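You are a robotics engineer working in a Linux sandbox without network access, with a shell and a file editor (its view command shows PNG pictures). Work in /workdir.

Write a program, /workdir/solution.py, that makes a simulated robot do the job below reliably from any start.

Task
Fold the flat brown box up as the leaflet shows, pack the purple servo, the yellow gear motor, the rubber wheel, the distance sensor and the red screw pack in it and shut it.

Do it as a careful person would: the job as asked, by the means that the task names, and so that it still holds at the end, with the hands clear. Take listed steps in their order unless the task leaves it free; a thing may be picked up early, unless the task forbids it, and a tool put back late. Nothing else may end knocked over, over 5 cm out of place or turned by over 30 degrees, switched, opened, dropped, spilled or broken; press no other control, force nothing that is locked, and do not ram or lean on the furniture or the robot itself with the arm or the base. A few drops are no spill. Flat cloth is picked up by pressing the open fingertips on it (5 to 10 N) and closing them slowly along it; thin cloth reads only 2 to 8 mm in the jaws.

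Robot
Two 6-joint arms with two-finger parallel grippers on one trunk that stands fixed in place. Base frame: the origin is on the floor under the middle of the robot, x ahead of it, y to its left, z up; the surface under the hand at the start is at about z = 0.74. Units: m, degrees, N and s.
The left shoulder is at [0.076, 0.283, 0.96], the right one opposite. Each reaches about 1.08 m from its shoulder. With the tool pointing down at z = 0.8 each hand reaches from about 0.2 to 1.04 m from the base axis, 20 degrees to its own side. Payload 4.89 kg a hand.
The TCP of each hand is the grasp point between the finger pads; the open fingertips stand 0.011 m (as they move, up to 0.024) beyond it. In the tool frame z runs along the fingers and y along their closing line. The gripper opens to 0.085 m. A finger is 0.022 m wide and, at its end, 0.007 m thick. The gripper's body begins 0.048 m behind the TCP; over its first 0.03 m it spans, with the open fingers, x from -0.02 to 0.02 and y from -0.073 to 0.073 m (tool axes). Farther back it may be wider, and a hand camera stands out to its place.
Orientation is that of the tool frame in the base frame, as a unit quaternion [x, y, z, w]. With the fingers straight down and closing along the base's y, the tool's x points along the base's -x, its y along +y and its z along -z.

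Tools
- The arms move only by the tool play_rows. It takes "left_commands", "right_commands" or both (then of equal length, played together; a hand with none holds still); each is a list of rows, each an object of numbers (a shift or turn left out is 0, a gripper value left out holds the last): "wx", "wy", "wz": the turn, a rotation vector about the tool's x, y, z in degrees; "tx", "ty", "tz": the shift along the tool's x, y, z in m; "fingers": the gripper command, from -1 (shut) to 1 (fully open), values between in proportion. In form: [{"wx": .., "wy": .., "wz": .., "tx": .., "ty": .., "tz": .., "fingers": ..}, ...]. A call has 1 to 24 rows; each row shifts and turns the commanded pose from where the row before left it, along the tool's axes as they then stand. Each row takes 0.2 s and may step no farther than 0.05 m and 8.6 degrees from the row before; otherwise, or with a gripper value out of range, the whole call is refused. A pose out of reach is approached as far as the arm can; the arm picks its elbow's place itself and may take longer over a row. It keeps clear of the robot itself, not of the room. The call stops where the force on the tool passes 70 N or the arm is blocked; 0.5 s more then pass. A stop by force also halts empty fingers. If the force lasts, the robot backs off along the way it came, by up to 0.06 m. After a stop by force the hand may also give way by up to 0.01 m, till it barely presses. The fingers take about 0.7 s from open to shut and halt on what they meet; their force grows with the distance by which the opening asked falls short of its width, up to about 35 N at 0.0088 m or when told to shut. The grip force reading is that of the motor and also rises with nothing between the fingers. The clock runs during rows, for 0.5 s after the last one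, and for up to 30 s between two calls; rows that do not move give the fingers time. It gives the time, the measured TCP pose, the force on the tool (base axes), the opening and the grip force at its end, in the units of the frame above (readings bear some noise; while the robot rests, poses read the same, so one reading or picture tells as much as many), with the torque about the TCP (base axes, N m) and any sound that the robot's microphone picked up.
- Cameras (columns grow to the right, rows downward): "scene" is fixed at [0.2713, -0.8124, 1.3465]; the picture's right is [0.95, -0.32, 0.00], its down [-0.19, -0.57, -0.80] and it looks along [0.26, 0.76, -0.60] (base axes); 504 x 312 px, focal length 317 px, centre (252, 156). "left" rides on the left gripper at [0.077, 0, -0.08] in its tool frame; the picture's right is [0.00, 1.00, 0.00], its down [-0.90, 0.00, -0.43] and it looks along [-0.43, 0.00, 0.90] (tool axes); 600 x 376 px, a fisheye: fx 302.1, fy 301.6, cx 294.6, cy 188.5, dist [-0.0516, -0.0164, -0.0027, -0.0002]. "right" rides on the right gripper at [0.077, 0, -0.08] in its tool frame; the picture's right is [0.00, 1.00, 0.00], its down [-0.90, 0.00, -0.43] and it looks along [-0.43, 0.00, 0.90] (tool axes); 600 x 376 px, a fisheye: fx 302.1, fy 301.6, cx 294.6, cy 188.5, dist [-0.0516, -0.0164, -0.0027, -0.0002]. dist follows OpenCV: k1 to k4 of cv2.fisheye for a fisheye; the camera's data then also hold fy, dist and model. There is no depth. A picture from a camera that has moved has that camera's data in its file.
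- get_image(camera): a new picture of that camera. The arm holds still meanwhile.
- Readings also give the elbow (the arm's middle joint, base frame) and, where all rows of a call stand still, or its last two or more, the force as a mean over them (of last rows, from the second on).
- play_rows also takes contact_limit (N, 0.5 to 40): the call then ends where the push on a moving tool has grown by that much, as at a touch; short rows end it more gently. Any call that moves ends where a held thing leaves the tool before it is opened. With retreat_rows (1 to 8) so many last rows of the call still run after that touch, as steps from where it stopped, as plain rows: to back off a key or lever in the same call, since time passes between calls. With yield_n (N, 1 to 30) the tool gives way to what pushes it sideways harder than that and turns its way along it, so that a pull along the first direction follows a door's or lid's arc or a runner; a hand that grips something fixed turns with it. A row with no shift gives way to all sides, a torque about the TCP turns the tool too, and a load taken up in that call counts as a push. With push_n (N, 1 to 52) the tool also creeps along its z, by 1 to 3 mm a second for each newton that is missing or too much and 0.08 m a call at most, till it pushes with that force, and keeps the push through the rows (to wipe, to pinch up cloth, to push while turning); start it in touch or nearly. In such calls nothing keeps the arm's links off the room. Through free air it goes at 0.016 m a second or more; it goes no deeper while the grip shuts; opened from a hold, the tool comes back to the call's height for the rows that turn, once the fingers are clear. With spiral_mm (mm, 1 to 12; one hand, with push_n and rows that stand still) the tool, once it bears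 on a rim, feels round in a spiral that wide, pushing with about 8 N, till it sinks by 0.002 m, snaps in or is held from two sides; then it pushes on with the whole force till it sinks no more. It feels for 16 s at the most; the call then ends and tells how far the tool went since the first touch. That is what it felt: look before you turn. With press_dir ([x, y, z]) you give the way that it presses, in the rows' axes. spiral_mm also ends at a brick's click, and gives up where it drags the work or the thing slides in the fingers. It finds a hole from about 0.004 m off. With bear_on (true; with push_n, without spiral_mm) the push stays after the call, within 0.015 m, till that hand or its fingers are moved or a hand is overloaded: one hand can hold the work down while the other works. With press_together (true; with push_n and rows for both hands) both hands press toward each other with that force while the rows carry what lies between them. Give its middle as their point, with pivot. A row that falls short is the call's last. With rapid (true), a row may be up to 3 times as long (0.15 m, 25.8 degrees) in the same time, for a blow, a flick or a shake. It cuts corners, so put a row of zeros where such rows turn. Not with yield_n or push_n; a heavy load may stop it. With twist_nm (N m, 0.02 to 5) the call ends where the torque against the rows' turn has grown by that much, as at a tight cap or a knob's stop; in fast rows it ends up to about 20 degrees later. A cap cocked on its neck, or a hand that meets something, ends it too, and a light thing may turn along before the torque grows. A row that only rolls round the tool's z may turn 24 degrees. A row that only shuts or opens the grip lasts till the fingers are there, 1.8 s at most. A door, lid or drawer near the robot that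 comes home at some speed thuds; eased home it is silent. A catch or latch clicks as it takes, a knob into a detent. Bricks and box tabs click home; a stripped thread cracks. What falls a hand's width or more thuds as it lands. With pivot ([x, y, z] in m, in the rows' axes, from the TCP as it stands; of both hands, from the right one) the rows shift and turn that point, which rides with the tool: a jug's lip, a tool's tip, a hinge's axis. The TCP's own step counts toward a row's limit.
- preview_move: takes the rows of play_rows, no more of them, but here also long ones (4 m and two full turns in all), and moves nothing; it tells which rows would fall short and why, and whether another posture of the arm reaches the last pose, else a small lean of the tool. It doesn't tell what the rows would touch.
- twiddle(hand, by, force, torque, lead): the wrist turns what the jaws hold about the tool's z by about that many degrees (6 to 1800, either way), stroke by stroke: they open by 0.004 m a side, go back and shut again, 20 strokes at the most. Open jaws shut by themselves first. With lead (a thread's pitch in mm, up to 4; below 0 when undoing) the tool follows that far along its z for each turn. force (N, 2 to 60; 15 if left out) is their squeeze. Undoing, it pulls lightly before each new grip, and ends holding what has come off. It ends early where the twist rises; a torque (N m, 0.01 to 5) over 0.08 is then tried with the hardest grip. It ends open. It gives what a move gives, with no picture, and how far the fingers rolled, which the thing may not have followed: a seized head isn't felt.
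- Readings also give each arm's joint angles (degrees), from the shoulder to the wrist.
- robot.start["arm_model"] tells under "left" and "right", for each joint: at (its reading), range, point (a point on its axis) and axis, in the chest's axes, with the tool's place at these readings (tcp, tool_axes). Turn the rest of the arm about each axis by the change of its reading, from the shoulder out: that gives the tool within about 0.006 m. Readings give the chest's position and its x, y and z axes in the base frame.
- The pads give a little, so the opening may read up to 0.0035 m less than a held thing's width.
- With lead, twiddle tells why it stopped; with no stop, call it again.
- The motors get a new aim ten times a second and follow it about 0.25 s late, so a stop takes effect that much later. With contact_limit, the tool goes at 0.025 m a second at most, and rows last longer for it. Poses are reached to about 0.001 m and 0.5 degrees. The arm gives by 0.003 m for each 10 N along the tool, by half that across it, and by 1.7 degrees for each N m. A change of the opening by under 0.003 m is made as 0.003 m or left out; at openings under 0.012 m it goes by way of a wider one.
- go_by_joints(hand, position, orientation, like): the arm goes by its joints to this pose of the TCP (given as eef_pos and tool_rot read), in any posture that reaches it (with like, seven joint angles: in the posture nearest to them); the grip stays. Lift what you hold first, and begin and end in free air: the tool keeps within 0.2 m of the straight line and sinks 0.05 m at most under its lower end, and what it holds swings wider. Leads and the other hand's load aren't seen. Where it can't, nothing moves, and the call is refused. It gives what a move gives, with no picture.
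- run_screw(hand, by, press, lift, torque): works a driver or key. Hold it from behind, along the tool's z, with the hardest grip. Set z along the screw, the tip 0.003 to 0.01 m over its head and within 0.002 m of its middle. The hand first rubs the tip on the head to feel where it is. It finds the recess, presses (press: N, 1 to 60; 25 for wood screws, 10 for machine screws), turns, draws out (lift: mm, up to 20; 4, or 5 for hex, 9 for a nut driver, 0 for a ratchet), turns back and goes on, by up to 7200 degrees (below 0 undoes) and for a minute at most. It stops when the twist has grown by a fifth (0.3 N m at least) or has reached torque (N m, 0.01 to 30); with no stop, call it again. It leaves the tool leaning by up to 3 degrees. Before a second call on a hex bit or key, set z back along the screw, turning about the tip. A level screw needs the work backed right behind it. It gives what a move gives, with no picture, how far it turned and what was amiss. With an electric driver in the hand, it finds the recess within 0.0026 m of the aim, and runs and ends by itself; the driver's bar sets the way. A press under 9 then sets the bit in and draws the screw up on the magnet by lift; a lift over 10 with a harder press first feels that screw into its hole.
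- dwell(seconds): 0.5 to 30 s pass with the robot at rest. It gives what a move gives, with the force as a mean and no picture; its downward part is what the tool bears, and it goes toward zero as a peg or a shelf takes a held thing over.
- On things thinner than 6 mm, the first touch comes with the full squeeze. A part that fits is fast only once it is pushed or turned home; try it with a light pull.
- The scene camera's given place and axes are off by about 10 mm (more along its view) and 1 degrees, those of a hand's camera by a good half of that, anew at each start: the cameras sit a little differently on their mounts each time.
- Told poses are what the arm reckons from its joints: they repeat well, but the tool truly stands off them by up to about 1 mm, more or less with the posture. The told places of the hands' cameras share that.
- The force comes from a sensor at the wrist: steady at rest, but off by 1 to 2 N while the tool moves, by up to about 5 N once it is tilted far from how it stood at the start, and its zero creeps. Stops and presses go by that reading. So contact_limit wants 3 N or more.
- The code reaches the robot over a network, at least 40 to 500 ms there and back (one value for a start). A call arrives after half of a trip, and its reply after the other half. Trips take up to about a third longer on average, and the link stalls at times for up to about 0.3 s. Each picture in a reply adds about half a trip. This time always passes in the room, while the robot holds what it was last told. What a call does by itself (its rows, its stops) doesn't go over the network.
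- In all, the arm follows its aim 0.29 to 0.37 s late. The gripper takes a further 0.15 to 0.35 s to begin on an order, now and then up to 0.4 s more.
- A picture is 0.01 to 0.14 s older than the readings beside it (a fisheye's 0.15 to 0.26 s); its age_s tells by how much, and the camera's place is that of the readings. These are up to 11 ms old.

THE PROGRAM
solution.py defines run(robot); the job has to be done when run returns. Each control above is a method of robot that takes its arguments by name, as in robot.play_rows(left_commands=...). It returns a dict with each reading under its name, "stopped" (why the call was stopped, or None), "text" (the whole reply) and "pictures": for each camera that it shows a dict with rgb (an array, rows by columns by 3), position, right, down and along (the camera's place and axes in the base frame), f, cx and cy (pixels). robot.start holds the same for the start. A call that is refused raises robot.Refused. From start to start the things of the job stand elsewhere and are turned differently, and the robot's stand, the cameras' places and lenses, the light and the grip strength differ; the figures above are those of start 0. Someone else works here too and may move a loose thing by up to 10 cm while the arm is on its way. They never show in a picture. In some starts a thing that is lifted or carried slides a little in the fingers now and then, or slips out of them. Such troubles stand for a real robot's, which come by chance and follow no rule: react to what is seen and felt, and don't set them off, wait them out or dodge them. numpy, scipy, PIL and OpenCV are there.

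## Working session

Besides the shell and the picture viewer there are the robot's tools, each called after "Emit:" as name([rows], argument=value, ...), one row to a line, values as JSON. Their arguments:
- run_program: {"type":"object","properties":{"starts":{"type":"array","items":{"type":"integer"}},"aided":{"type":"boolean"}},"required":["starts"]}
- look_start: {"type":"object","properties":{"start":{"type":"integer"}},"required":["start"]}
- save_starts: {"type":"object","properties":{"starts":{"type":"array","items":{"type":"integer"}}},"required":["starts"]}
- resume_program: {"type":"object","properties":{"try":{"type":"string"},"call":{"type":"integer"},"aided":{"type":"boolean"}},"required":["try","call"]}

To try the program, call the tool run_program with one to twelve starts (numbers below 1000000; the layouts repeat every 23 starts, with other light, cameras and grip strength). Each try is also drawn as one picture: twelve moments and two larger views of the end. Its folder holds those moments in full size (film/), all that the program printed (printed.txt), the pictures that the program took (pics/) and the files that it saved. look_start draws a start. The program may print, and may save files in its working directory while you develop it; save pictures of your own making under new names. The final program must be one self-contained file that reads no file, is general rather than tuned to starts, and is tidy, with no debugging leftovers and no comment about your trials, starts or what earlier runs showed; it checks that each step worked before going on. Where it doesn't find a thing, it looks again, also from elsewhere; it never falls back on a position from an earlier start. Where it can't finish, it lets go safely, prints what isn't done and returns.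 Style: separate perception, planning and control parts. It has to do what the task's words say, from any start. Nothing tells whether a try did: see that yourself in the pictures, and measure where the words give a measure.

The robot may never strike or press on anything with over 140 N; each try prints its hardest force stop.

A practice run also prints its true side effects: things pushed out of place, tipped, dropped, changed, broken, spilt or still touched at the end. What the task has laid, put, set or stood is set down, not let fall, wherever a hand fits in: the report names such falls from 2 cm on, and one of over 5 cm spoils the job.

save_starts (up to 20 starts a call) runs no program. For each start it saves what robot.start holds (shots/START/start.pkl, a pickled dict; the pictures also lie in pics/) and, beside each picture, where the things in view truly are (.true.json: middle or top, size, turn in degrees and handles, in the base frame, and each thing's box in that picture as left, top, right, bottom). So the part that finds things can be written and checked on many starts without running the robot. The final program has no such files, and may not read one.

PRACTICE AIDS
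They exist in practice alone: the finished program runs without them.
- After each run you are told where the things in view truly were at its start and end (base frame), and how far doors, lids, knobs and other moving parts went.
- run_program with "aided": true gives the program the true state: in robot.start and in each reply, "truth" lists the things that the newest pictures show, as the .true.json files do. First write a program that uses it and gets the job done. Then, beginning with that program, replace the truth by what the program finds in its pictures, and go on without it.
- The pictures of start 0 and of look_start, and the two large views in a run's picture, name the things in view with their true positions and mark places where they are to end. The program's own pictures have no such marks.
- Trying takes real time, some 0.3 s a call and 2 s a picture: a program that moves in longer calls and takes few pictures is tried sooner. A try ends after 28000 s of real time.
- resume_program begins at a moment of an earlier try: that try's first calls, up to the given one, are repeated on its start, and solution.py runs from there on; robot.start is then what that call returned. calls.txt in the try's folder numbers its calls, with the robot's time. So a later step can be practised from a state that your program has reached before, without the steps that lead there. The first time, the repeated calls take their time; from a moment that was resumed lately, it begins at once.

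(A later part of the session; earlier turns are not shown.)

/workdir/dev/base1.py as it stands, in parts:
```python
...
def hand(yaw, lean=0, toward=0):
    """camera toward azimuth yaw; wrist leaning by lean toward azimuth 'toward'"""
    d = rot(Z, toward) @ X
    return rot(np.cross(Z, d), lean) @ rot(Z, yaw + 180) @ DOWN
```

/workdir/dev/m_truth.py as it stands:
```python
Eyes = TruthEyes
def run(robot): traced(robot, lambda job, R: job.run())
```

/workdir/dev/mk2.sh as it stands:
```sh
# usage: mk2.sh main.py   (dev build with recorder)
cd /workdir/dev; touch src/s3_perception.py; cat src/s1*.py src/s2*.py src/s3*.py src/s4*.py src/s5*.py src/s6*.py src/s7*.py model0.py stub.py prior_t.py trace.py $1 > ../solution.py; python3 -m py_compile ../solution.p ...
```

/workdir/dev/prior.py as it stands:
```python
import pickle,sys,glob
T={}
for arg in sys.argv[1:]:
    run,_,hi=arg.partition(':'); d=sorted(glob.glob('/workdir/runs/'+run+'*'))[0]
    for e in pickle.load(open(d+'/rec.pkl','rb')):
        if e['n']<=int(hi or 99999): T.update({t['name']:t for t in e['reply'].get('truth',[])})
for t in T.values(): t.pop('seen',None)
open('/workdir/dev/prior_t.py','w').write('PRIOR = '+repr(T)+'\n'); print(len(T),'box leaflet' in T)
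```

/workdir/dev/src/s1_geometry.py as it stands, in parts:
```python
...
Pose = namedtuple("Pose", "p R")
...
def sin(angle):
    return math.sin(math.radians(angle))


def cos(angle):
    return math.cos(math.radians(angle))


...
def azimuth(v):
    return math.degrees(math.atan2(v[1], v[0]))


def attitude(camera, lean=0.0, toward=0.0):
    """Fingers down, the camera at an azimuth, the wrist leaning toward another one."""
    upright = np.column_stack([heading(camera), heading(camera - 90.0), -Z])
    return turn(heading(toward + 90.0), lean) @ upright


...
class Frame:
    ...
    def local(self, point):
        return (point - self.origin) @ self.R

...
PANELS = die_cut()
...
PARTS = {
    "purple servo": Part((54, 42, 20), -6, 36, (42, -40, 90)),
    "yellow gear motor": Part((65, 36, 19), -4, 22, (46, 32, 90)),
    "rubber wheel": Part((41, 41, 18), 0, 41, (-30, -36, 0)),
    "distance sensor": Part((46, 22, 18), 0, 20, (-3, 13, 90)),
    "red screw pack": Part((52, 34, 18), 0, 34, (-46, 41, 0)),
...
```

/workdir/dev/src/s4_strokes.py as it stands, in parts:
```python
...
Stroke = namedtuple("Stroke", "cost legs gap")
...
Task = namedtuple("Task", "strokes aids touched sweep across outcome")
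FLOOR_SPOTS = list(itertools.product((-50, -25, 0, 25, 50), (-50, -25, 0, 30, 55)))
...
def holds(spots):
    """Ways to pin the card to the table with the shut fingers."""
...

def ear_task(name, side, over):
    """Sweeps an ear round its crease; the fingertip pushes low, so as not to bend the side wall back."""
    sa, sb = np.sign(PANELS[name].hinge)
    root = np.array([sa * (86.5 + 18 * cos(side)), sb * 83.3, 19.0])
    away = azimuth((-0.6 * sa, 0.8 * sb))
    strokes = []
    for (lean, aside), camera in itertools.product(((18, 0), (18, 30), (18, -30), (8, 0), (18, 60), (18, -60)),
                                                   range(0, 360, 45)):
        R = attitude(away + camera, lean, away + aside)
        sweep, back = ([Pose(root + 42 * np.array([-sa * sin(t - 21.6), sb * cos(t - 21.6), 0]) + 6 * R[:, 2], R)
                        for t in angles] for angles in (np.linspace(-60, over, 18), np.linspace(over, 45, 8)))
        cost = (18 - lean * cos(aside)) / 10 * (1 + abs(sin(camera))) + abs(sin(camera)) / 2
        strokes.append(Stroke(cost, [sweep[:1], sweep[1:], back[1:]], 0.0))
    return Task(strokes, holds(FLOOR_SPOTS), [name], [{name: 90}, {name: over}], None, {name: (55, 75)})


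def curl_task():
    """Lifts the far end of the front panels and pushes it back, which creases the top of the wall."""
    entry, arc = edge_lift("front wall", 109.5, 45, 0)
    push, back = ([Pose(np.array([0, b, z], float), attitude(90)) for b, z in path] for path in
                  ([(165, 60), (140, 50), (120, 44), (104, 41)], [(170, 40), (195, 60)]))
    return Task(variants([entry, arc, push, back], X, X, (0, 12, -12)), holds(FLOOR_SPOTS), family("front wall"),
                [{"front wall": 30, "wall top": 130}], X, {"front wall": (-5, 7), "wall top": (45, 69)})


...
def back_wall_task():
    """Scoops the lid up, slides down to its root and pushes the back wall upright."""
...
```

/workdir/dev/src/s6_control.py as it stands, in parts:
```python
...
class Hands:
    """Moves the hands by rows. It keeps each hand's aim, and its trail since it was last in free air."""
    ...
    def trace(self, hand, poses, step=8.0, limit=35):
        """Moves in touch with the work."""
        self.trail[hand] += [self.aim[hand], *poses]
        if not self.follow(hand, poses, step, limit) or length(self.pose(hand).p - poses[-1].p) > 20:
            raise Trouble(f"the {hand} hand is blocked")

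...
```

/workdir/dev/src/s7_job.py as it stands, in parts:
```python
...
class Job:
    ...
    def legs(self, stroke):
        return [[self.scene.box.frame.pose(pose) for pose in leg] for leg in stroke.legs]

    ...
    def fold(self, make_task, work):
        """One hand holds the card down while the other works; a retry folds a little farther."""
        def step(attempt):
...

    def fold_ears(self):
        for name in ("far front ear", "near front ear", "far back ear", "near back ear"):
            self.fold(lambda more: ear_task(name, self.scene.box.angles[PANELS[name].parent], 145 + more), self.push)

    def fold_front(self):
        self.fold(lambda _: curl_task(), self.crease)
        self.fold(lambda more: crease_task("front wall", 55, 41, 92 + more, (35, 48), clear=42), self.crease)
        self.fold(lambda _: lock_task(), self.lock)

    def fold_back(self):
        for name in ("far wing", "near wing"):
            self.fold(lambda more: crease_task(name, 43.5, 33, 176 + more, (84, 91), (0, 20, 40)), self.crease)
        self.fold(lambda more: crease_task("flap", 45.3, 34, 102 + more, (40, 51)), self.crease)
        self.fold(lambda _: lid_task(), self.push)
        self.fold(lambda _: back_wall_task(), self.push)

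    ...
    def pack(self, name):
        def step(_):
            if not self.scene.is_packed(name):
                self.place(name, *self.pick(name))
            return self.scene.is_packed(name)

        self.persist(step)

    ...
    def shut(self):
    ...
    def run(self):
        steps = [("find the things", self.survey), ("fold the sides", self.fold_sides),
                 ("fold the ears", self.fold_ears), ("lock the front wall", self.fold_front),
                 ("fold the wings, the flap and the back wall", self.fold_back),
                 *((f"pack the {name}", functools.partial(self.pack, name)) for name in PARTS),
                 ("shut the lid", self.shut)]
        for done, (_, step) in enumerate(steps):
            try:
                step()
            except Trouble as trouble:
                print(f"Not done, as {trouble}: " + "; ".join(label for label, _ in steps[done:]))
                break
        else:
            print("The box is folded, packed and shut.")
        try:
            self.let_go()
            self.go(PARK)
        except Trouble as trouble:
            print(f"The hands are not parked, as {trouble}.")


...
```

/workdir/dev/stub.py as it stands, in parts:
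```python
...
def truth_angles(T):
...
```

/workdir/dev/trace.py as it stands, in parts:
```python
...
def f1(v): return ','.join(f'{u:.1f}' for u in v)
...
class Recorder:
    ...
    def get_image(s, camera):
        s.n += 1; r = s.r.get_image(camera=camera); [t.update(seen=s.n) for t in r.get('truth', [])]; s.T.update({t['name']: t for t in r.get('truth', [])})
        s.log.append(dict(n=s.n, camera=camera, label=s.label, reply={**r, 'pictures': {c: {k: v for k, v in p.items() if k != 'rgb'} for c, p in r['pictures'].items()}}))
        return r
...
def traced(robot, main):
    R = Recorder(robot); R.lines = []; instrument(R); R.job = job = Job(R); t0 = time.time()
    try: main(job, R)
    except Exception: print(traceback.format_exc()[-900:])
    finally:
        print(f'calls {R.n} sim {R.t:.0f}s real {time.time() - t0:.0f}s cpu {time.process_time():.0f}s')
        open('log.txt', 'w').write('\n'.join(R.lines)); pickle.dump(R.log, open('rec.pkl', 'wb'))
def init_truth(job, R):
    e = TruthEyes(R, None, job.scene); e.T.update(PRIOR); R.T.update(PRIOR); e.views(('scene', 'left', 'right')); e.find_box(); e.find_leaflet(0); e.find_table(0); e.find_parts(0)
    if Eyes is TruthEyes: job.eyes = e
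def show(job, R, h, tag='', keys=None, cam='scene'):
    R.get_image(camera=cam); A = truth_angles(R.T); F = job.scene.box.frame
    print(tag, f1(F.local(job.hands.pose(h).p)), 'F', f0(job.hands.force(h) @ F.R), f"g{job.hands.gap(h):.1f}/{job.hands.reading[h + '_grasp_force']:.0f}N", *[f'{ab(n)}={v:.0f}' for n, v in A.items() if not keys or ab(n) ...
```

```bash
cd /workdir/dev; cat e12.py | head -40; cat ../runs/020*/printed.txt | head -30
```

```text
def run(robot):
    s = Lab(robot)
    s.refit(); s.grip('left', 0)
    s.free('right'); s.go('right', [0, -200, 130])
    s.hold('left', (0, 25), attitude(90, 20, 90), 35)
    h = 'right'
    s.ear(h, -1, -1, attitude(270, 10, 270), final=160, z=14)
    s.ear(h, 1, -1, attitude(270, 10, 270), final=160, z=14)
    s.go(h, [0, -400, 130], attitude(270))
    s.hold('left', (0, -190), attitude(90, 22, 90), 45)
    s.fold(h, (0, -302.7), 270, 45.3, attitude(270), 180, n=6, step=20, lever=34, pre=5.5)
    s.hold('left', (-10, -170), attitude(90, 25, 90), 45)
    s.fold(h, (82.5, -245), 0, 43.5, attitude(180), 175, n=6, step=20, lever=33, pre=5.5)
    s.fold(h, (-82.5, -245), 180, 43.5, attitude(180), 175, n=6, step=20, lever=33, pre=5.5)
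    s.path(h, [s.aim(h) + Z * 80])
    s.pic()
frame 427.0,-108.4,-7.8 5
hold l -0.4,25.0,6.1 F -8.3,4.7,35.0
ear r -62.3,-52.3,14.4 F 0.4,-0.5,-0.7
   max rbe=164 iw=99 fw=90 wt=80 rs=89 lfe=90 rfe=90 ls=89
   free rbe=86 iw=99 fw=90 wt=80 lfe=90 rfe=90 ls=89 rs=89
ear r 62.5,-51.9,15.1 F -1.0,-0.7,-0.5
   max lbe=164 iw=99 fw=90 wt=80 ls=89 lfe=90 rfe=90 rs=89
   free lbe=86 iw=99 fw=90 wt=80 lfe=90 rfe=90 ls=89 rs=89
hold l -0.0,-189.6,6.6 F -10.2,9.6,44.4
lift r 1.3,-344.5,34.1 F -0.2,-9.1,5.1
over r 0.4,-279.3,7.2 F -3.0,-1.5,11.6
   max lf=172 lbe=86 rs=89 ls=89 iw=99 wt=80
   free lf=95 lbe=86 rs=89 ls=89 iw=99 wt=80
hold l -9.9,-169.9,7.3 F -9.9,9.1,43.8
lift r 121.2,-244.3,29.6 F -0.5,-0.1,-0.8
lift r 124.2,-244.6,32.3 F 8.0,-1.5,2.1
over r 61.7,-244.3,8.2 F -1.5,-0.5,3.9
   max llw=170 lf=95 rbe=86 lbe=86 rs=89 ls=89 iw=99
   free llw=92 lbe=86 lf=95 rs=89 ls=89 iw=99 wt=80
GO OFF -143.0,-245.0,6.0 r -133.4,-244.2,130.1 F -0.4,-0.3,-0.4
lift r -112.5,-244.4,159.3 F -0.5,0.5,-0.2
lift r -112.3,-243.9,166.6 F -0.8,-0.0,-0.7
lift r -112.2,-243.7,166.5 F -1.1,0.0,-0.3
lift r -111.6,-244.1,166.9 F -0.8,0.1,-0.5
    rbe=86 lbe=86 llw=92 lf=95 rs=89 ls=89 iw=99
```

```bash
cd /workdir/dev; python3 - <<'E'
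import re
p='src/s4_strokes.py'; s=open(p).read()
old=s[s.index('def ear_task'):s.index('def curl_task')]
new='''def ear_task(name, box, over, outcome):
    """Sweeps an ear round its crease; the fingertip pushes low, so as not to bend the side wall back."""
    sa, sb = np.sign(PANELS[name].hinge)
    root = np.array([sa * (86.5 + 18 * cos(box.angles[PANELS[name].parent])), sb * 83.3, 19.0])
    away = azimuth((-0.6 * sa, 0.8 * sb))
    turns = np.linspace(box.angles[name] - 30, over, 18), np.linspace(over, outcome[0] - 10, 8)
    strokes = []
    for (lean, aside), camera in itertools.product(((18, 0), (18, 30), (18, -30), (8, 0), (18, 60), (18, -60)),
                                                   range(0, 360, 45)):
        R = attitude(away + camera, lean, away + aside)
        sweep, back = ([Pose(root + 42 * np.array([-sa * sin(t - 21.6), sb * cos(t - 21.6), 0]) + 6 * R[:, 2], R)
                        for t in angles] for angles in turns)
        cost = (18 - lean * cos(aside)) / 10 * (1 + abs(sin(camera))) + abs(sin(camera)) / 2
        strokes.append(Stroke(cost, [sweep[:1], sweep[1:], back[1:]], 0.0))
    return Task(strokes, holds(FLOOR_SPOTS), [name], [{name: 90}, {name: over}], None, {name: outcome})


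'''
s=s.replace(old,new); open(p,'w').write(s)
p='src/s7_job.py'; s=open(p).read()
old=s[s.index('    def fold_ears'):s.index('    def fold_front')]
new='''    def fold_ears(self, end, over, outcome):
        for name in (f"far {end} ear", f"near {end} ear"):
            self.fold(lambda more: ear_task(name, self.scene.box, over + more, outcome), self.push)

    def turn_ears_in(self):
        self.fold_ears("front", 145, (55, 75))
        self.fold_ears("back", 110, (30, 52))

'''
s=s.replace(old,new).replace('("fold the ears", self.fold_ears)','("turn the ears in", self.turn_ears_in)')
s=s.replace('''    def fold_back(self):
''','''    def fold_back(self):
        """The back ears must stand square, or they block the back wall; the side walls can bear that only now."""
        self.fold_ears("back", 168, (83, 88))
''')
open(p,'w').write(s)
E
cat > m_x.py <<'E'
Eyes = TruthEyes
def main(job, R):
    init_truth(job, R); H = job.hands
    global TRIES; TRIES = 2
    job.fold_ears("back", 168, (83, 88))
    TRIES = 1
    def work(hand, legs, task):
        F = job.scene.box.frame
        H.trace(hand, legs[1][:9], 10.0, None); show(job, R, hand, 'slid', 'bw l', 'right')
        for p in legs[1][9:]:
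            H.trace(hand, [p], 6.0, None); R.get_image(camera='left'); show(job, R, hand, f'{f1(F.local(p.p)[1:])}', 'bw l fbe nbe fw nw', 'right')
            if truth_angles(R.T)['lid'] > 80: break
        H.trace(hand, legs[2], 10.0, None)
    job.fold(lambda _: back_wall_task(), work)
def run(robot): traced(robot, main)
E
sh mk2.sh m_x.py
```

```text
(no output)
```

Emit:
resume_program(try="047_start0", call=358, aided=true)

```text
start 0: the program ran to its end; ended at 723 s after 80 calls; force stops 0; side effects: none; picture: runs/050_start0/film.png
truly, at the start (base frame, m): flat brown box middle [0.423, -0.108, 0.741], turned 172.0 degrees; purple servo middle [0.495, 0.162, 0.75], turned 114.0 degrees; flat brown box inside top [0.423, -0.11, 0.743], turned 172.0 degrees; yellow gear motor middle [0.727, 0.214, 0.749], turned 131.0 degrees; rubber wheel middle [0.597, 0.21, 0.749], turned 67.0 degrees; distance sensor middle [0.707, 0.032, 0.749], turned -121.0 degrees; red screw pack middle [0.629, -0.004, 0.749], turned 67.0 degrees; box leaflet middle [0.817, -0.257, 0.873], turned -87.0 degrees; flat brown box left back ear middle [0.519, -0.235, 0.741], turned to 0.0 degrees (shut 90.0, open 0.0); flat brown box left side middle [0.535, -0.124, 0.741], turned to -0.0 degrees (shut 90.0, open 0.0); flat brown box left lid wing middle [0.494, -0.345, 0.741], turned to 0.0 degrees (shut 90.0, open 0.0); flat brown box left front ear middle [0.551, -0.013, 0.741], turned to -0.0 degrees (shut 90.0, open 0.0); flat brown box back wall middle [0.407, -0.221, 0.741], turned to -0.0 degrees (shut 90.0, open 0.0); flat brown box lid middle [0.392, -0.327, 0.741], turned to 0.0 degrees (shut 90.0, open 0.0); flat brown box inner wall middle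 [0.447, 0.063, 0.741], turned to -0.0 degrees (shut 90.0, open 0.0); flat brown box lid flap middle [0.378, -0.43, 0.741], turned to 0.0 degrees (shut 90.0, open 0.0)
truly, at the end (base frame, m): flat brown box middle [0.465, -0.118, 0.741], turned 173.0 degrees; flat brown box inside top [0.464, -0.119, 0.743], turned 173.0 degrees; yellow gear motor middle [0.727, 0.214, 0.749], turned 131.0 degrees; rubber wheel middle [0.597, 0.21, 0.749], turned 67.0 degrees; distance sensor middle [0.707, 0.032, 0.749], turned -121.0 degrees; red screw pack middle [0.629, -0.004, 0.749], turned 67.0 degrees; flat brown box lid flap middle [0.444, -0.293, 0.944], turned to 50.7 degrees (shut 90.0, open 0.0); flat brown box lid middle [0.446, -0.275, 0.849], turned to 32.7 degrees (shut 90.0, open 0.0); flat brown box wall top middle [0.474, -0.035, 0.795], turned to 82.3 degrees (shut 90.0, open 0.0); flat brown box inner wall middle [0.474, -0.038, 0.769], turned to 96.9 degrees (shut 90.0, open 0.0); flat brown box right lid wing middle [0.366, -0.248, 0.86], turned to 88.0 degrees (shut 90.0, open 0.0); flat brown box front wall middle [0.475, -0.031, 0.768], turned to 89.5 degrees (shut 90.0, open 0.0); flat brown box left lid wing middle [0.53, -0.267, 0.86], turned to 90.1 degrees (shut 90.0, open 0.0); flat brown box right side middle [0.378, -0.108, 0.768], turned to 88.8 degrees (shut 90.0, open 0.0); flat brown box left side middle [0.551, -0.128, 0.768], turned to 88.8 degrees (shut 90.0, open 0.0); flat brown box right back ear middle [0.397, -0.196, 0.769], turned to 86.0 degrees (shut 90.0, open 0.0)
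truly, parts that move: flat brown box left back ear turns from 90 (shut) to 0 (open) degrees: 0 at the start, 0 to 163.7 on the way, 84.7 at the end; flat brown box left side turns from 90 (shut) to 0 (open) degrees: -0 at the start, -0 to 88.8 on the way, 88.8 at the end; flat brown box left lid wing turns from 90 (shut) to 0 (open) degrees: 0 at the start, 0 to 90.2 on the way, 90.1 at the end; flat brown box left front ear turns from 90 (shut) to 0 (open) degrees: -0 at the start, -0 to 89.6 on the way, 89.6 at the end; flat brown box back wall turns from 90 (shut) to 0 (open) degrees: -0 at the start, -0 to 89.2 on the way, 36.3 at the end; flat brown box lid turns from 90 (shut) to 0 (open) degrees: 0 at the start, 0 to 67.2 on the way, 32.7 at the end; flat brown box inner wall turns from 90 (shut) to 0 (open) degrees: -0 at the start, -0 to 97 on the way, 96.9 at the end; flat brown box lid flap turns from 90 (shut) to 0 (open) degrees: 0 at the start, 0 to 52.1 on the way, 50.7 at the end
#21 638s fbe=85 @462,-117,-7.1
#39 672s nbe=86 @463,-117,-7.3
slid 0.6,-163.9,50.0 F 0,-2,-1 g0.0/28N l=61 bw=10
-149.9,15.2 0.6,-149.8,13.9 F -0,-2,-0 g0.0/28N fbe=85 fw=90 l=61 nw=88 bw=10 fw=90 nbe=86
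-146.3,8.7 1.6,-146.5,7.6 F -0,-2,-1 g0.0/28N fbe=85 fw=90 l=67 nw=88 bw=10 fw=90 nbe=86
-140.9,20.3 1.0,-142.8,19.3 F 1,-7,-1 g0.0/28N fbe=85 fw=90 l=55 nw=88 bw=23 fw=90 nbe=86
-132.4,31.3 1.1,-134.6,30.4 F 1,-7,0 g0.0/28N fbe=85 fw=90 l=53 nw=88 bw=36 fw=90 nbe=86
-119.3,50.3 0.5,-119.4,48.9 F -1,-3,-2 g0.0/28N fbe=85 fw=90 l=39 nw=88 bw=57 fw=90 nbe=87
-103.9,56.1 0.4,-104.0,55.4 F -0,-3,-2 g0.0/28N fbe=85 fw=90 l=39 nw=88 bw=73 fw=90 nbe=88
-87.4,57.5 0.8,-87.7,56.8 F 1,-3,1 g0.0/28N fbe=85 fw=90 l=39 nw=88 bw=89 fw=90 nbe=90
#80 722s bw=36 l=33 @465,-118,-6.7
calls 80 sim 722s real 145s cpu 11s
```

```bash
cd /workdir/dev
sed -i 's/self.fold_ears("back", 168, (83, 88))/self.fold_ears("back", 172, (82, 88))/' src/s7_job.py
python3 prior.py 039:35 044:119 047:150 050; tail -2 ../runs/050*/calls.txt
cat > m_x.py <<'E'
Eyes = TruthEyes
def main(job, R):
    init_truth(job, R); H = job.hands
    global TRIES; TRIES = 2
    for name in PARTS: job.pack(name)
def run(robot): traced(robot, main)
E
sh mk2.sh m_x.py
```

```text
22 True
437 722.5 s get_image
438 722.6 s get_image
```

Emit:
resume_program(try="050_start0", call=438, aided=true)

```text
start 0: the program ran to its end; ended at 867 s after 71 calls; force stops 0; side effects: none; picture: runs/051_start0/film.png
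truly, at the start (base frame, m): flat brown box middle [0.423, -0.108, 0.741], turned 172.0 degrees; purple servo middle [0.495, 0.162, 0.75], turned 114.0 degrees; flat brown box inside top [0.423, -0.11, 0.743], turned 172.0 degrees; yellow gear motor middle [0.727, 0.214, 0.749], turned 131.0 degrees; rubber wheel middle [0.597, 0.21, 0.749], turned 67.0 degrees; distance sensor middle [0.707, 0.032, 0.749], turned -121.0 degrees; red screw pack middle [0.629, -0.004, 0.749], turned 67.0 degrees; box leaflet middle [0.817, -0.257, 0.873], turned -87.0 degrees; flat brown box left back ear middle [0.519, -0.235, 0.741], turned to 0.0 degrees (shut 90.0, open 0.0); flat brown box left side middle [0.535, -0.124, 0.741], turned to -0.0 degrees (shut 90.0, open 0.0); flat brown box left lid wing middle [0.494, -0.345, 0.741], turned to 0.0 degrees (shut 90.0, open 0.0); flat brown box left front ear middle [0.551, -0.013, 0.741], turned to -0.0 degrees (shut 90.0, open 0.0); flat brown box back wall middle [0.407, -0.221, 0.741], turned to -0.0 degrees (shut 90.0, open 0.0); flat brown box lid middle [0.392, -0.327, 0.741], turned to 0.0 degrees (shut 90.0, open 0.0); flat brown box inner wall middle [0.447, 0.063, 0.741], turned to -0.0 degrees (shut 90.0, open 0.0); flat brown box lid flap middle [0.378, -0.43, 0.741], turned to 0.0 degrees (shut 90.0, open 0.0)
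truly, at the end (base frame, m): flat brown box middle [0.467, -0.116, 0.741], turned 173.0 degrees; purple servo middle [0.502, -0.16, 0.753], turned 84.0 degrees; flat brown box inside top [0.467, -0.118, 0.743], turned 173.0 degrees; yellow gear motor middle [0.516, -0.089, 0.752], turned 83.0 degrees; rubber wheel middle [0.432, -0.148, 0.752], turned -7.0 degrees; distance sensor middle [0.463, -0.103, 0.752], turned -97.0 degrees; red screw pack middle [0.424, -0.07, 0.752], turned -8.0 degrees; flat brown box wall top middle [0.477, -0.033, 0.795], turned to 82.3 degrees (shut 90.0, open 0.0); flat brown box right front ear middle [0.42, -0.026, 0.769], turned to 89.6 degrees (shut 90.0, open 0.0); flat brown box right side middle [0.381, -0.105, 0.768], turned to 88.8 degrees (shut 90.0, open 0.0); flat brown box inner wall middle [0.477, -0.037, 0.769], turned to 96.9 degrees (shut 90.0, open 0.0); flat brown box front wall middle [0.478, -0.03, 0.768], turned to 89.5 degrees (shut 90.0, open 0.0); flat brown box right back ear middle [0.399, -0.194, 0.769], turned to 85.9 degrees (shut 90.0, open 0.0); flat brown box right lid wing middle [0.368, -0.248, 0.859], turned to 87.9 degrees (shut 90.0, open 0.0); flat brown box left side middle [0.554, -0.127, 0.768], turned to 88.8 degrees (shut 90.0, open 0.0); flat brown box left back ear middle [0.514, -0.208, 0.769], turned to 84.6 degrees (shut 90.0, open 0.0)
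truly, parts that move: flat brown box left back ear turns from 90 (shut) to 0 (open) degrees: 0 at the start, 0 to 163.7 on the way, 84.6 at the end; flat brown box left side turns from 90 (shut) to 0 (open) degrees: -0 at the start, -0 to 88.8 on the way, 88.8 at the end; flat brown box left lid wing turns from 90 (shut) to 0 (open) degrees: 0 at the start, 0 to 90.2 on the way, 90.1 at the end; flat brown box left front ear turns from 90 (shut) to 0 (open) degrees: -0 at the start, -0 to 89.6 on the way, 89.6 at the end; flat brown box back wall turns from 90 (shut) to 0 (open) degrees: -0 at the start, -0 to 89.2 on the way, 35.6 at the end; flat brown box lid turns from 90 (shut) to 0 (open) degrees: 0 at the start, 0 to 67.2 on the way, 32.2 at the end; flat brown box inner wall turns from 90 (shut) to 0 (open) degrees: -0 at the start, -0 to 97 on the way, 96.9 at the end; flat brown box lid flap turns from 90 (shut) to 0 (open) degrees: 0 at the start, 0 to 52.1 on the way, 50.7 at the end
#17 752s servo l off -2,1 z3 yaw 0 tilt 0
#30 779s motor l off -1,1 z3 yaw -0 tilt 0
#43 806s wheel l off -1,0 z3 yaw -0 tilt 0
  54 l 7r -3.0,12.5,14.0 F -0,0,0 g15.3 stopped in row 7 (le stopped in row 7 (left hand): the force on the tool changed by as much
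#57 838s sensor l off -2,-0 z3 yaw -0 tilt 0
  68 l 7r -46.4,40.6,13.5 F -1,-1,1 g34.0 stopped in row 6 ( stopped in row 6 (left hand): the force on the tool changed by as much
#71 867s pack l off -2,-0 z3 yaw -1 tilt 0
calls 71 sim 867s real 140s cpu 2s
```

View /workdir/runs/051_start0/film.png

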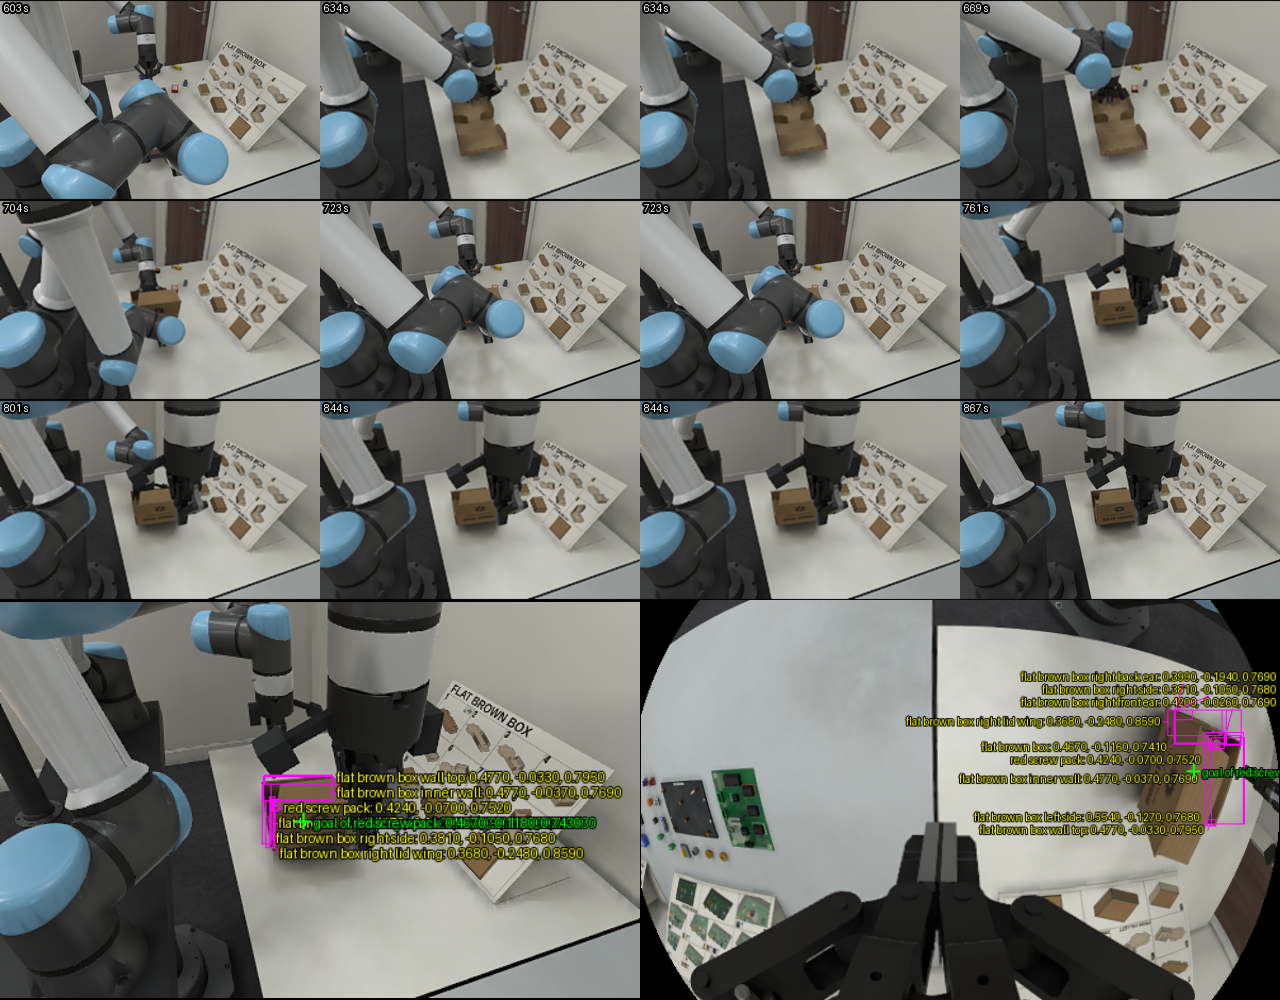

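```bash
cd /workdir/dev; cut -c1-110 ../runs/051*/log.txt | head -80
```

```text
  4 l 8r -0.4,275.8,130.7 F -0,-0,-1 g0.0 
  5 r 9r -13.3,-446.0,330.4 F -0,1,-0 g0.0 
  6 l 1r -0.4,276.3,130.8 F -0,-0,-0 g62.9 
  8 l 4r 0.3,277.2,61.7 F -1,0,-0 g62.9 
  9 l 8r 0.5,277.1,7.3 F -0,-0,0 g62.9 
  10 l 1r 0.5,277.0,7.5 F -1,0,0 g36.4 
  11 l 4r 0.6,277.1,79.5 F -0,-0,-2 g36.4 
  12 l 19r 41.3,-46.2,78.2 F -0,0,-2 g36.4 
  13 l 17r 42.3,-46.4,16.6 F -1,-0,-1 g36.4 
  14 l 7r 42.5,-46.5,10.5 F -1,0,1 g36.4 
  15 l 1r 42.1,-46.2,9.8 F -1,0,-0 g45.9 
  16 l 6r 41.6,-45.8,130.8 F -1,0,-1 g45.9 
#17 752s servo l off -2,1 z3 yaw 0 tilt 0
  18 l 13r 225.1,357.2,131.2 F -1,-0,-1 g45.9 
  19 l 1r 225.0,357.1,131.3 F -1,-0,-1 g56.1 
  21 l 4r 225.3,356.9,61.4 F -1,0,-0 g56.1 
  22 l 8r 225.8,357.2,8.3 F -1,0,0 g56.1 
  23 l 1r 225.9,357.1,8.4 F -1,0,0 g22.1 
  24 l 4r 224.9,357.0,80.0 F -1,-0,-1 g22.1 
  25 l 21r 46.5,28.2,78.5 F -0,0,-1 g22.1 
  26 l 17r 47.1,28.5,15.7 F -1,0,-0 g22.1 
  27 l 7r 47.2,28.3,11.4 F -1,1,4 g22.1 
  28 l 1r 47.3,28.3,11.4 F -1,0,-0 g30.9 
  29 l 6r 46.9,28.4,129.8 F -0,-0,-1 g30.9 
#30 779s motor l off -1,1 z3 yaw -0 tilt 0
  31 l 9r 92.9,341.0,129.8 F -0,-0,-0 g30.9 
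  32 l 1r 92.8,340.9,129.8 F -1,-0,-0 g60.9 
  34 l 4r 93.0,341.2,62.0 F -1,0,0 g60.9 
  35 l 8r 92.5,341.1,7.1 F -1,0,0 g60.9 
  36 l 1r 92.5,341.1,7.1 F -0,0,0 g41.1 
  37 l 4r 92.8,341.0,80.0 F -0,0,-1 g41.1 
  38 l 21r -31.5,-35.3,80.4 F -0,0,-1 g41.1 
  39 l 18r -29.2,-35.6,15.4 F -0,-0,0 g41.1 
  40 l 7r -29.1,-35.6,10.3 F -2,1,3 g41.1 
  41 l 1r -29.0,-35.5,9.3 F -1,-0,0 g50.0 
  42 l 6r -29.7,-35.5,130.8 F -1,0,-1 g50.0 
#43 806s wheel l off -1,0 z3 yaw -0 tilt 0
  44 l 24r 115.2,84.8,130.7 F -1,0,-0 g50.0 
  45 l 19r 224.3,176.0,131.5 F -1,0,-0 g50.0 
  46 l 1r 224.3,175.9,131.5 F -1,0,-1 g42.2 
  48 l 4r 222.5,177.5,62.1 F -1,0,0 g42.2 
  49 l 8r 222.6,177.5,9.2 F -1,0,0 g42.2 
  50 l 1r 222.8,177.4,8.7 F -0,-0,-0 g15.3 
  51 l 4r 222.6,177.4,80.1 F -1,0,-0 g15.3 
  52 l 15r -2.8,12.4,79.0 F -0,0,-0 g15.3 
  53 l 17r -3.3,12.7,16.4 F -1,1,0 g15.3 
  54 l 7r -3.0,12.5,14.0 F -0,0,0 g15.3 stopped in row 7 (left hand): the force on the tool changed by as much
  55 l 1r -3.1,12.6,14.0 F -0,0,0 g24.1 
  56 l 6r -3.0,12.4,130.0 F -1,0,-1 g24.1 
#57 838s sensor l off -2,-0 z3 yaw -0 tilt 0
  58 l 24r 128.0,115.1,129.8 F -1,0,-1 g24.1 
  59 l 5r 149.6,132.1,130.3 F -1,0,-0 g24.1 
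  60 l 1r 149.6,132.1,130.2 F -1,0,-0 g54.1 
  62 l 4r 150.0,132.6,61.4 F -1,1,0 g54.1 
  63 l 8r 150.6,132.4,7.3 F -1,0,0 g54.1 
  64 l 1r 150.6,132.4,7.5 F -0,0,0 g34.0 
  65 l 4r 150.0,132.3,79.8 F -0,1,-1 g34.0 
  66 l 13r -46.1,41.1,80.8 F -0,0,-1 g34.0 
  67 l 18r -46.4,41.0,15.8 F -0,0,-0 g34.0 
  68 l 7r -46.4,40.6,13.5 F -1,-1,1 g34.0 stopped in row 6 (left hand): the force on the tool changed by as mu
  69 l 1r -46.4,40.6,13.7 F -1,0,1 g42.8 
  70 l 6r -46.7,41.1,130.1 F -0,0,-1 g42.8 
#71 867s pack l off -2,-0 z3 yaw -1 tilt 0
```

```bash
cd /workdir/dev
python3 prior.py 039:35 044:119 047:150 050 051
cat > m_x.py <<'E'
Eyes = TruthEyes
def main(job, R):
    init_truth(job, R); H = job.hands
    global TRIES; TRIES = 2
    old = Hands.trace
    def tr(self, hand, poses, *a, **k):
        old(self, hand, poses, *a, **k); R.get_image(camera='left'); R.get_image(camera='right'); show(job, R, hand, hand[0], 'bw l f')
    Hands.trace = tr
    job.persist = lambda step: step(0)
    job.shut()
def run(robot): traced(robot, main)
E
sh mk2.sh m_x.py
```

```text
23 True
```

Emit:
resume_program(try="051_start0", call=509, aided=true)

```text
start 0: the program ran to its end; ended at 926 s after 61 calls; force stops 0; side effects: none; picture: runs/052_start0/film.png
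truly, at the start (base frame, m): flat brown box middle [0.423, -0.108, 0.741], turned 172.0 degrees; purple servo middle [0.495, 0.162, 0.75], turned 114.0 degrees; flat brown box inside top [0.423, -0.11, 0.743], turned 172.0 degrees; yellow gear motor middle [0.727, 0.214, 0.749], turned 131.0 degrees; rubber wheel middle [0.597, 0.21, 0.749], turned 67.0 degrees; distance sensor middle [0.707, 0.032, 0.749], turned -121.0 degrees; red screw pack middle [0.629, -0.004, 0.749], turned 67.0 degrees; box leaflet middle [0.817, -0.257, 0.873], turned -87.0 degrees; flat brown box left back ear middle [0.519, -0.235, 0.741], turned to 0.0 degrees (shut 90.0, open 0.0); flat brown box left side middle [0.535, -0.124, 0.741], turned to -0.0 degrees (shut 90.0, open 0.0); flat brown box left lid wing middle [0.494, -0.345, 0.741], turned to 0.0 degrees (shut 90.0, open 0.0); flat brown box left front ear middle [0.551, -0.013, 0.741], turned to -0.0 degrees (shut 90.0, open 0.0); flat brown box back wall middle [0.407, -0.221, 0.741], turned to -0.0 degrees (shut 90.0, open 0.0); flat brown box lid middle [0.392, -0.327, 0.741], turned to 0.0 degrees (shut 90.0, open 0.0); flat brown box inner wall middle [0.447, 0.063, 0.741], turned to -0.0 degrees (shut 90.0, open 0.0); flat brown box lid flap middle [0.378, -0.43, 0.741], turned to 0.0 degrees (shut 90.0, open 0.0)
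truly, at the end (base frame, m): flat brown box lid middle [0.468, -0.111, 0.794], turned to 90.4 degrees (shut 90.0, open 0.0); flat brown box wall top middle [0.477, -0.023, 0.795], turned to 83.1 degrees (shut 90.0, open 0.0); flat brown box back wall middle [0.46, -0.192, 0.768], turned to 90.0 degrees (shut 90.0, open 0.0); flat brown box front wall middle [0.478, -0.02, 0.768], turned to 89.5 degrees (shut 90.0, open 0.0); flat brown box lid flap middle [0.476, -0.03, 0.771], turned to 89.8 degrees (shut 90.0, open 0.0); flat brown box inner wall middle [0.477, -0.027, 0.769], turned to 96.1 degrees (shut 90.0, open 0.0); flat brown box left side middle [0.555, -0.115, 0.768], turned to 89.3 degrees (shut 90.0, open 0.0); flat brown box right lid wing middle [0.386, -0.099, 0.773], turned to 88.0 degrees (shut 90.0, open 0.0); flat brown box right side middle [0.382, -0.097, 0.768], turned to 89.3 degrees (shut 90.0, open 0.0); box leaflet middle [0.817, -0.257, 0.873], turned -87.0 degrees
truly, parts that move: flat brown box left back ear turns from 90 (shut) to 0 (open) degrees: 0 at the start, 0 to 90 on the way, 90 at the end; flat brown box left side turns from 90 (shut) to 0 (open) degrees: -0 at the start, -0 to 89.3 on the way, 89.3 at the end; flat brown box left lid wing turns from 90 (shut) to 0 (open) degrees: 0 at the start, 0 to 90.1 on the way, 90.1 at the end; flat brown box left front ear turns from 90 (shut) to 0 (open) degrees: -0 at the start, -0 to -0 on the way, -0 at the end; flat brown box back wall turns from 90 (shut) to 0 (open) degrees: -0 at the start, -0 to 90.5 on the way, 90 at the end; flat brown box lid turns from 90 (shut) to 0 (open) degrees: 0 at the start, 0 to 90.4 on the way, 90.4 at the end; flat brown box inner wall turns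 from 90 (shut) to 0 (open) degrees: -0 at the start, -0 to 96.9 on the way, 96.1 at the end; flat brown box lid flap turns from 90 (shut) to 0 (open) degrees: 0 at the start, 0 to 109.2 on the way, 89.8 at the end
l 0.5,121.4,46.4 F -1,4,1 g0.0/25N f=51 l=32 bw=36
l 0.7,98.5,38.3 F -2,4,0 g0.0/26N f=51 l=32 bw=36
r 0.0,-238.5,32.7 F -0,-1,-1 g0.0/28N f=51 l=32 bw=36
r -0.8,-45.6,85.3 F -0,-0,1 g0.0/28N f=51 l=58 bw=90
l 0.9,135.7,86.7 F -1,2,-0 g0.0/26N f=51 l=58 bw=90
r -1.2,-45.8,85.1 F -0,-2,0 g0.0/28N f=51 l=59 bw=90
l 1.3,84.0,63.8 F 0,4,-1 g0.0/26N f=92 l=57 bw=90
r -0.1,-37.4,72.8 F -1,-5,6 g0.0/25N f=109 l=73 bw=90
l 1.2,150.7,102.7 F -1,1,-0 g0.0/26N f=97 l=75 bw=90
r -0.9,-22.5,59.5 F -0,-2,4 g0.0/28N f=90 l=90 bw=90
#61 925s bw=90 l=90 @469,-108,-6.0
calls 61 sim 925s real 96s cpu 1s
```

```bash
cd /workdir/dev; cat mock.py allmock.sh; ls ../shots | tr '\n' ' '
```

```text
import sys, json, pickle, os
for f in ('s1_geometry','s2_arm','s4_strokes','s5_planner','s6_control','s7_job'): exec(open(f'src/{f}.py').read())
exec(open('stub.py').read()); exec(open('model0.py').read())
def truth(k):
    T={}
    for c in ('scene','left','right'):
        for t in json.load(open(f'../shots/{k}/pics/000_{c}.true.json'))['things']: T[t['name']]=t
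    return T
GUESS={2:(380,-150,-78),4:(340,-150,-78),18:(330,-230,-120),22:(330,-330,-110)}
class MockRobot:
    class Refused(Exception): pass
    def __init__(s,k):
        s.start=pickle.load(open(f'../shots/{k}/start.pkl','rb')); s.r=dict(s.start); s.k=k; s.worst={}; s.job=None; s.n=0; s.t=0; s.grip=None
    def play_rows(s,**kw):
        h='left' if 'left_commands' in kw else 'right'; rows=kw[h+'_commands']; assert 1<=len(rows)<=24; s.n+=1
        p=np.array(s.r[h+'_eef_pos']); R=Rotation.from_quat(s.r[h+'_tool_rot']).as_matrix(); poses=[]; s.r=dict(s.r); F=np.zeros(3); s.t+=0.8
        if 'push_n' in kw:
            d=R@kw['press_dir']; p=p+d*(0.006+(0 if kw.get('bear_on') else 0.001)); F=-d*(kw['push_n'] if kw.get('bear_on') else 5)
        for row in rows:
            t=np.array([row.get(k,0) for k in('tx','ty','tz')]); w=np.array([row.get(k,0) for k in('wx','wy','wz')]); assert length(t)<=0.05 and length(w)<=8.6
            s.t+=max(0.2,length(t)/0.025 if 'contact_limit' in kw else 0)
            p=p+R@t; R=R@cv2.Rodrigues(np.radians(w).astype(float))[0]; poses.append(Pose(p*1000+TIP*R[:,2],R))
            if 'fingers' in row:
                g=(row['fingers']+1)/2*0.085
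                if g==0 and poses[-1].p[2]<TABLE+45: g=0.0095
                s.r[h+'_finger_gap']=g
        s.r[h+'_eef_pos']=p; s.r[h+'_tool_rot']=Rotation.from_matrix(R).as_quat(); s.r[h+'_force']=F
        A=s.job.planner.arms; c,e=A[h].body(*stacked(poses),s.r[h+'_finger_gap']*1000); o=A[other(h)].body(*stacked([tip_pose(s.r,other(h))]),0)[0]
        for n,v in (('ease',e.min()),('arms',room_between(c,o).min()),('leaf',(distance_to([s.leaf],c)-RADIUS).min()),('parts',(distance_to([b for b in s.job.scene.part_blocks(s.job.now)],c)-RADIUS).min())):
            if v<s.worst.get(n,(1e9,))[0]: s.worst[n]=(v,s.job.now)
        return s.r
class Eyes(TruthEyes):
    def views(s,c): return []
    def watch_box(s,expected=None): s.scene.box=s.scene.box.folded(expected or {})
    def watch_part(s,*a): pass
    def find_box(s,v): pass
    def find_parts(s,v): return TruthEyes.find_parts(s,v) if not s.scene.parts else set(PARTS)
    def find_table(s,v):
        f=f'tables/{s.robot.k}.pkl'
        if os.path.exists(f):
            from scipy.spatial import Delaunay
            D=Delaunay(pickle.load(open(f,'rb'))); s.scene.on_table=lambda p:D.find_simplex(p[:,:2])>=0
        else: TruthEyes.find_table(s,v)
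def wrapm(name,fn):
    old=getattr(Job,name)
    def new(self,*a): fn(self,*a); return old(self,*a)
    setattr(Job,name,new)
def nm(job,task): job.now=''.join(w[0] for w in list(task.outcome)[-1].split()); job.task=task
wrapm('plan',nm); wrapm('pick',lambda j,n:setattr(j,'now',n)); wrapm('drag',lambda j,h,s,sh:print(f' [{j.now}: drag {h[0]} {sh}]',end=''))
wrapm('ready',lambda j,s:(lambda c:print(f' [{j.now} {c:.1f}]',end='') if c>5 and len(s)==2 else 0)(j.planner.pair(j.task,j.scene.box)[0]) if '-c' in sys.argv else 0)
_o=Trouble.__init__; Trouble.__init__=lambda s,*a:(_o(s,*a),print(f' !{job.now}:{a[0]}',end=''))[0]
import time
if '-v' in sys.argv:
    _r=Planner.route
    def route(self,hand,start,end,gap,partner):
        r=_r(self,hand,start,end,gap,partner)
        if r[0]<0:
            walls=self.scene.box.blocks() if self.scene.box else []
            c,e=self.arms[hand].body(*stacked([start]+r[1]),gap); print(job.now,hand,start.p.round(),end.p.round(),r[0],'ease',e.min().round(),'room',self.room(hand,stacked([start]+r[1]),gap,walls,False)[1].round(),'arm',room_between(c,partner).min().round())
        return r
    Planner.route=route
for k in [int(a) for a in sys.argv[1:] if a[0]!='-'] or range(23):
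    r=MockRobot(k); job=r.job=Job(r); job.now='survey'; T=job.eyes.T=truth(k); t0=time.time()
    if 'box leaflet' not in T:
        F=truth_frame(T).moved(*GUESS[k]); T['box leaflet']=dict(centre=F.origin/1000,yaw=F.angle,foot_top_z=[0.74])
    r.leaf=leaflet_block(truth_part(T['box leaflet'])); print(k,end=' '); job.run()
    print('    ',*[f'{n} {v:.0f}({w})' for n,(v,w) in r.worst.items()],f'calls {r.n} sim {r.t:.0f}s cpu {time.time()-t0:.0f}s',flush=True)
export OMP_NUM_THREADS=1 OPENBLAS_NUM_THREADS=1; (timeout 570 python3 mock.py $1 0 1 3 4 5 6 7 8 9 10 2 > /tmp/a.txt 2>&1 &  timeout 570 python3 mock.py $1 11 12 13 14 15 16 17 19 20 21 22 18 > /tmp/b.txt 2>&1; wait); cat /tmp/a.txt /tmp/b.txt | sed 's/The box is folded, packed and shut./ OK/; s/the arms find no free way/noway/g; s/distance sensor/sen/g' | paste - - | tr -s ' \t' ' ' | cut -c1-260
0 1 10 11 12 13 14 15 16 17 18 19 2 20 21 22 3 4 5 6 7 8 9 
```

```bash
cd /workdir/dev; python3 - <<'E'
s=open('mock.py').read()
s=s.replace("import time\nif '-v'","_l=Hands.lever; Hands.lever=lambda *a:_l(*a) or True\nimport time\nif '-v'")
open('mock.py','w').write(s)
E
sh allmock.sh -c
```

```text
0 [nw: drag l (25, 0, 0)] OK ease 27(nbe) arms 17(nw) leaf 37(sen) parts 9(sen) calls 350 sim 860s cpu 54s
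1 OK ease 18(nw) arms 18(nw) leaf 35(red screw pack) parts 8(wt) calls 349 sim 872s cpu 45s
3 [nw: drag l (50, 40, 0)] OK ease 25(fs) arms 15(nw) leaf 61(fs) parts 9(sen) calls 360 sim 913s cpu 64s
4 OK ease 9(nw) arms 20(ns) leaf 25(sen) parts 9(sen) calls 342 sim 851s cpu 12s
5 OK ease 26(fw) arms 24(ns) leaf 73(rubber wheel) parts 9(sen) calls 341 sim 850s cpu 38s
6 OK ease 15(l) arms 19(f) leaf 59(red screw pack) parts 9(sen) calls 355 sim 903s cpu 40s
7 [nw: drag l (0, 40, 0)] OK ease 22(l) arms 19(nw) leaf 39(fs) parts 9(sen) calls 348 sim 846s cpu 46s
8 [nw: drag l (50, 40, 0)] OK ease 19(f) arms 20(nw) leaf 34(fs) parts 9(sen) calls 351 sim 865s cpu 67s
9 [fw: drag l (-25, 0, 0)] [nw: drag l (0, 40, 0)] OK ease 35(l) arms 14(nw) leaf 26(fs) parts 9(sen) calls 357 sim 868s cpu 43s
10 [nw: drag l (50, 40, 0)] OK ease 19(nw) arms 19(f) leaf 27(fs) parts 9(sen) calls 347 sim 841s cpu 55s
2 [l: drag l (0, 40, -10)] !sen:no hand has room to take the sen !sen:no hand has room to take the sen !sen:no hand has room to take the sen !sen:no hand has room to take the sen !sen:no hand has room to take the senNot done, as no hand has room to take the se
11 [nw: drag l (0, 0, 10)] OK ease 22(nw) arms 23(nw) leaf 33(fs) parts 9(sen) calls 355 sim 874s cpu 66s
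12 [nw: drag l (25, 40, 0)] OK ease 29(nbe) arms 15(f) leaf 22(yellow gear motor) parts 9(sen) calls 360 sim 897s cpu 60s
13 OK ease 43(wt) arms 13(ffe) leaf 30(fs) parts 9(sen) calls 343 sim 847s cpu 38s
14 OK ease 37(nw) arms 18(f) leaf 26(fw) parts 6(wt) calls 339 sim 832s cpu 32s
15 [nw: drag l (0, 0, 10)] OK ease 18(nw) arms 22(fw) leaf 34(fs) parts 9(sen) calls 352 sim 864s cpu 55s
16 OK ease 25(nw) arms 19(f) leaf 81(yellow gear motor) parts 9(sen) calls 342 sim 842s cpu 43s
17 [nw: drag l (50, 80, 0)] OK ease 21(fw) arms 18(survey) leaf 23(nw) parts 9(sen) calls 352 sim 864s cpu 74s
19 [fs: drag r (-25, -40, 0)] [nbe: drag l (25, 0, 0)] [nw: drag l (0, 120, 0)] OK ease 15(l) arms 20(nw) leaf 23(fs) parts 9(sen) calls 377 sim 930s cpu 85s
20 [nw: drag l (25, 40, 0)] OK ease 27(nw) arms 18(ffe) leaf 22(fs) parts 9(sen) calls 350 sim 856s cpu 63s
21 [fw: drag l (-25, 0, 0)] OK ease 24(nw) arms 19(fw) leaf 23(fw) parts 9(sen) calls 353 sim 869s cpu 39s
```

```bash
cd /workdir/dev; echo "PRIOR = {}" > prior_t.py; sh mk2.sh m_truth.py
```

```text
(no output)
```

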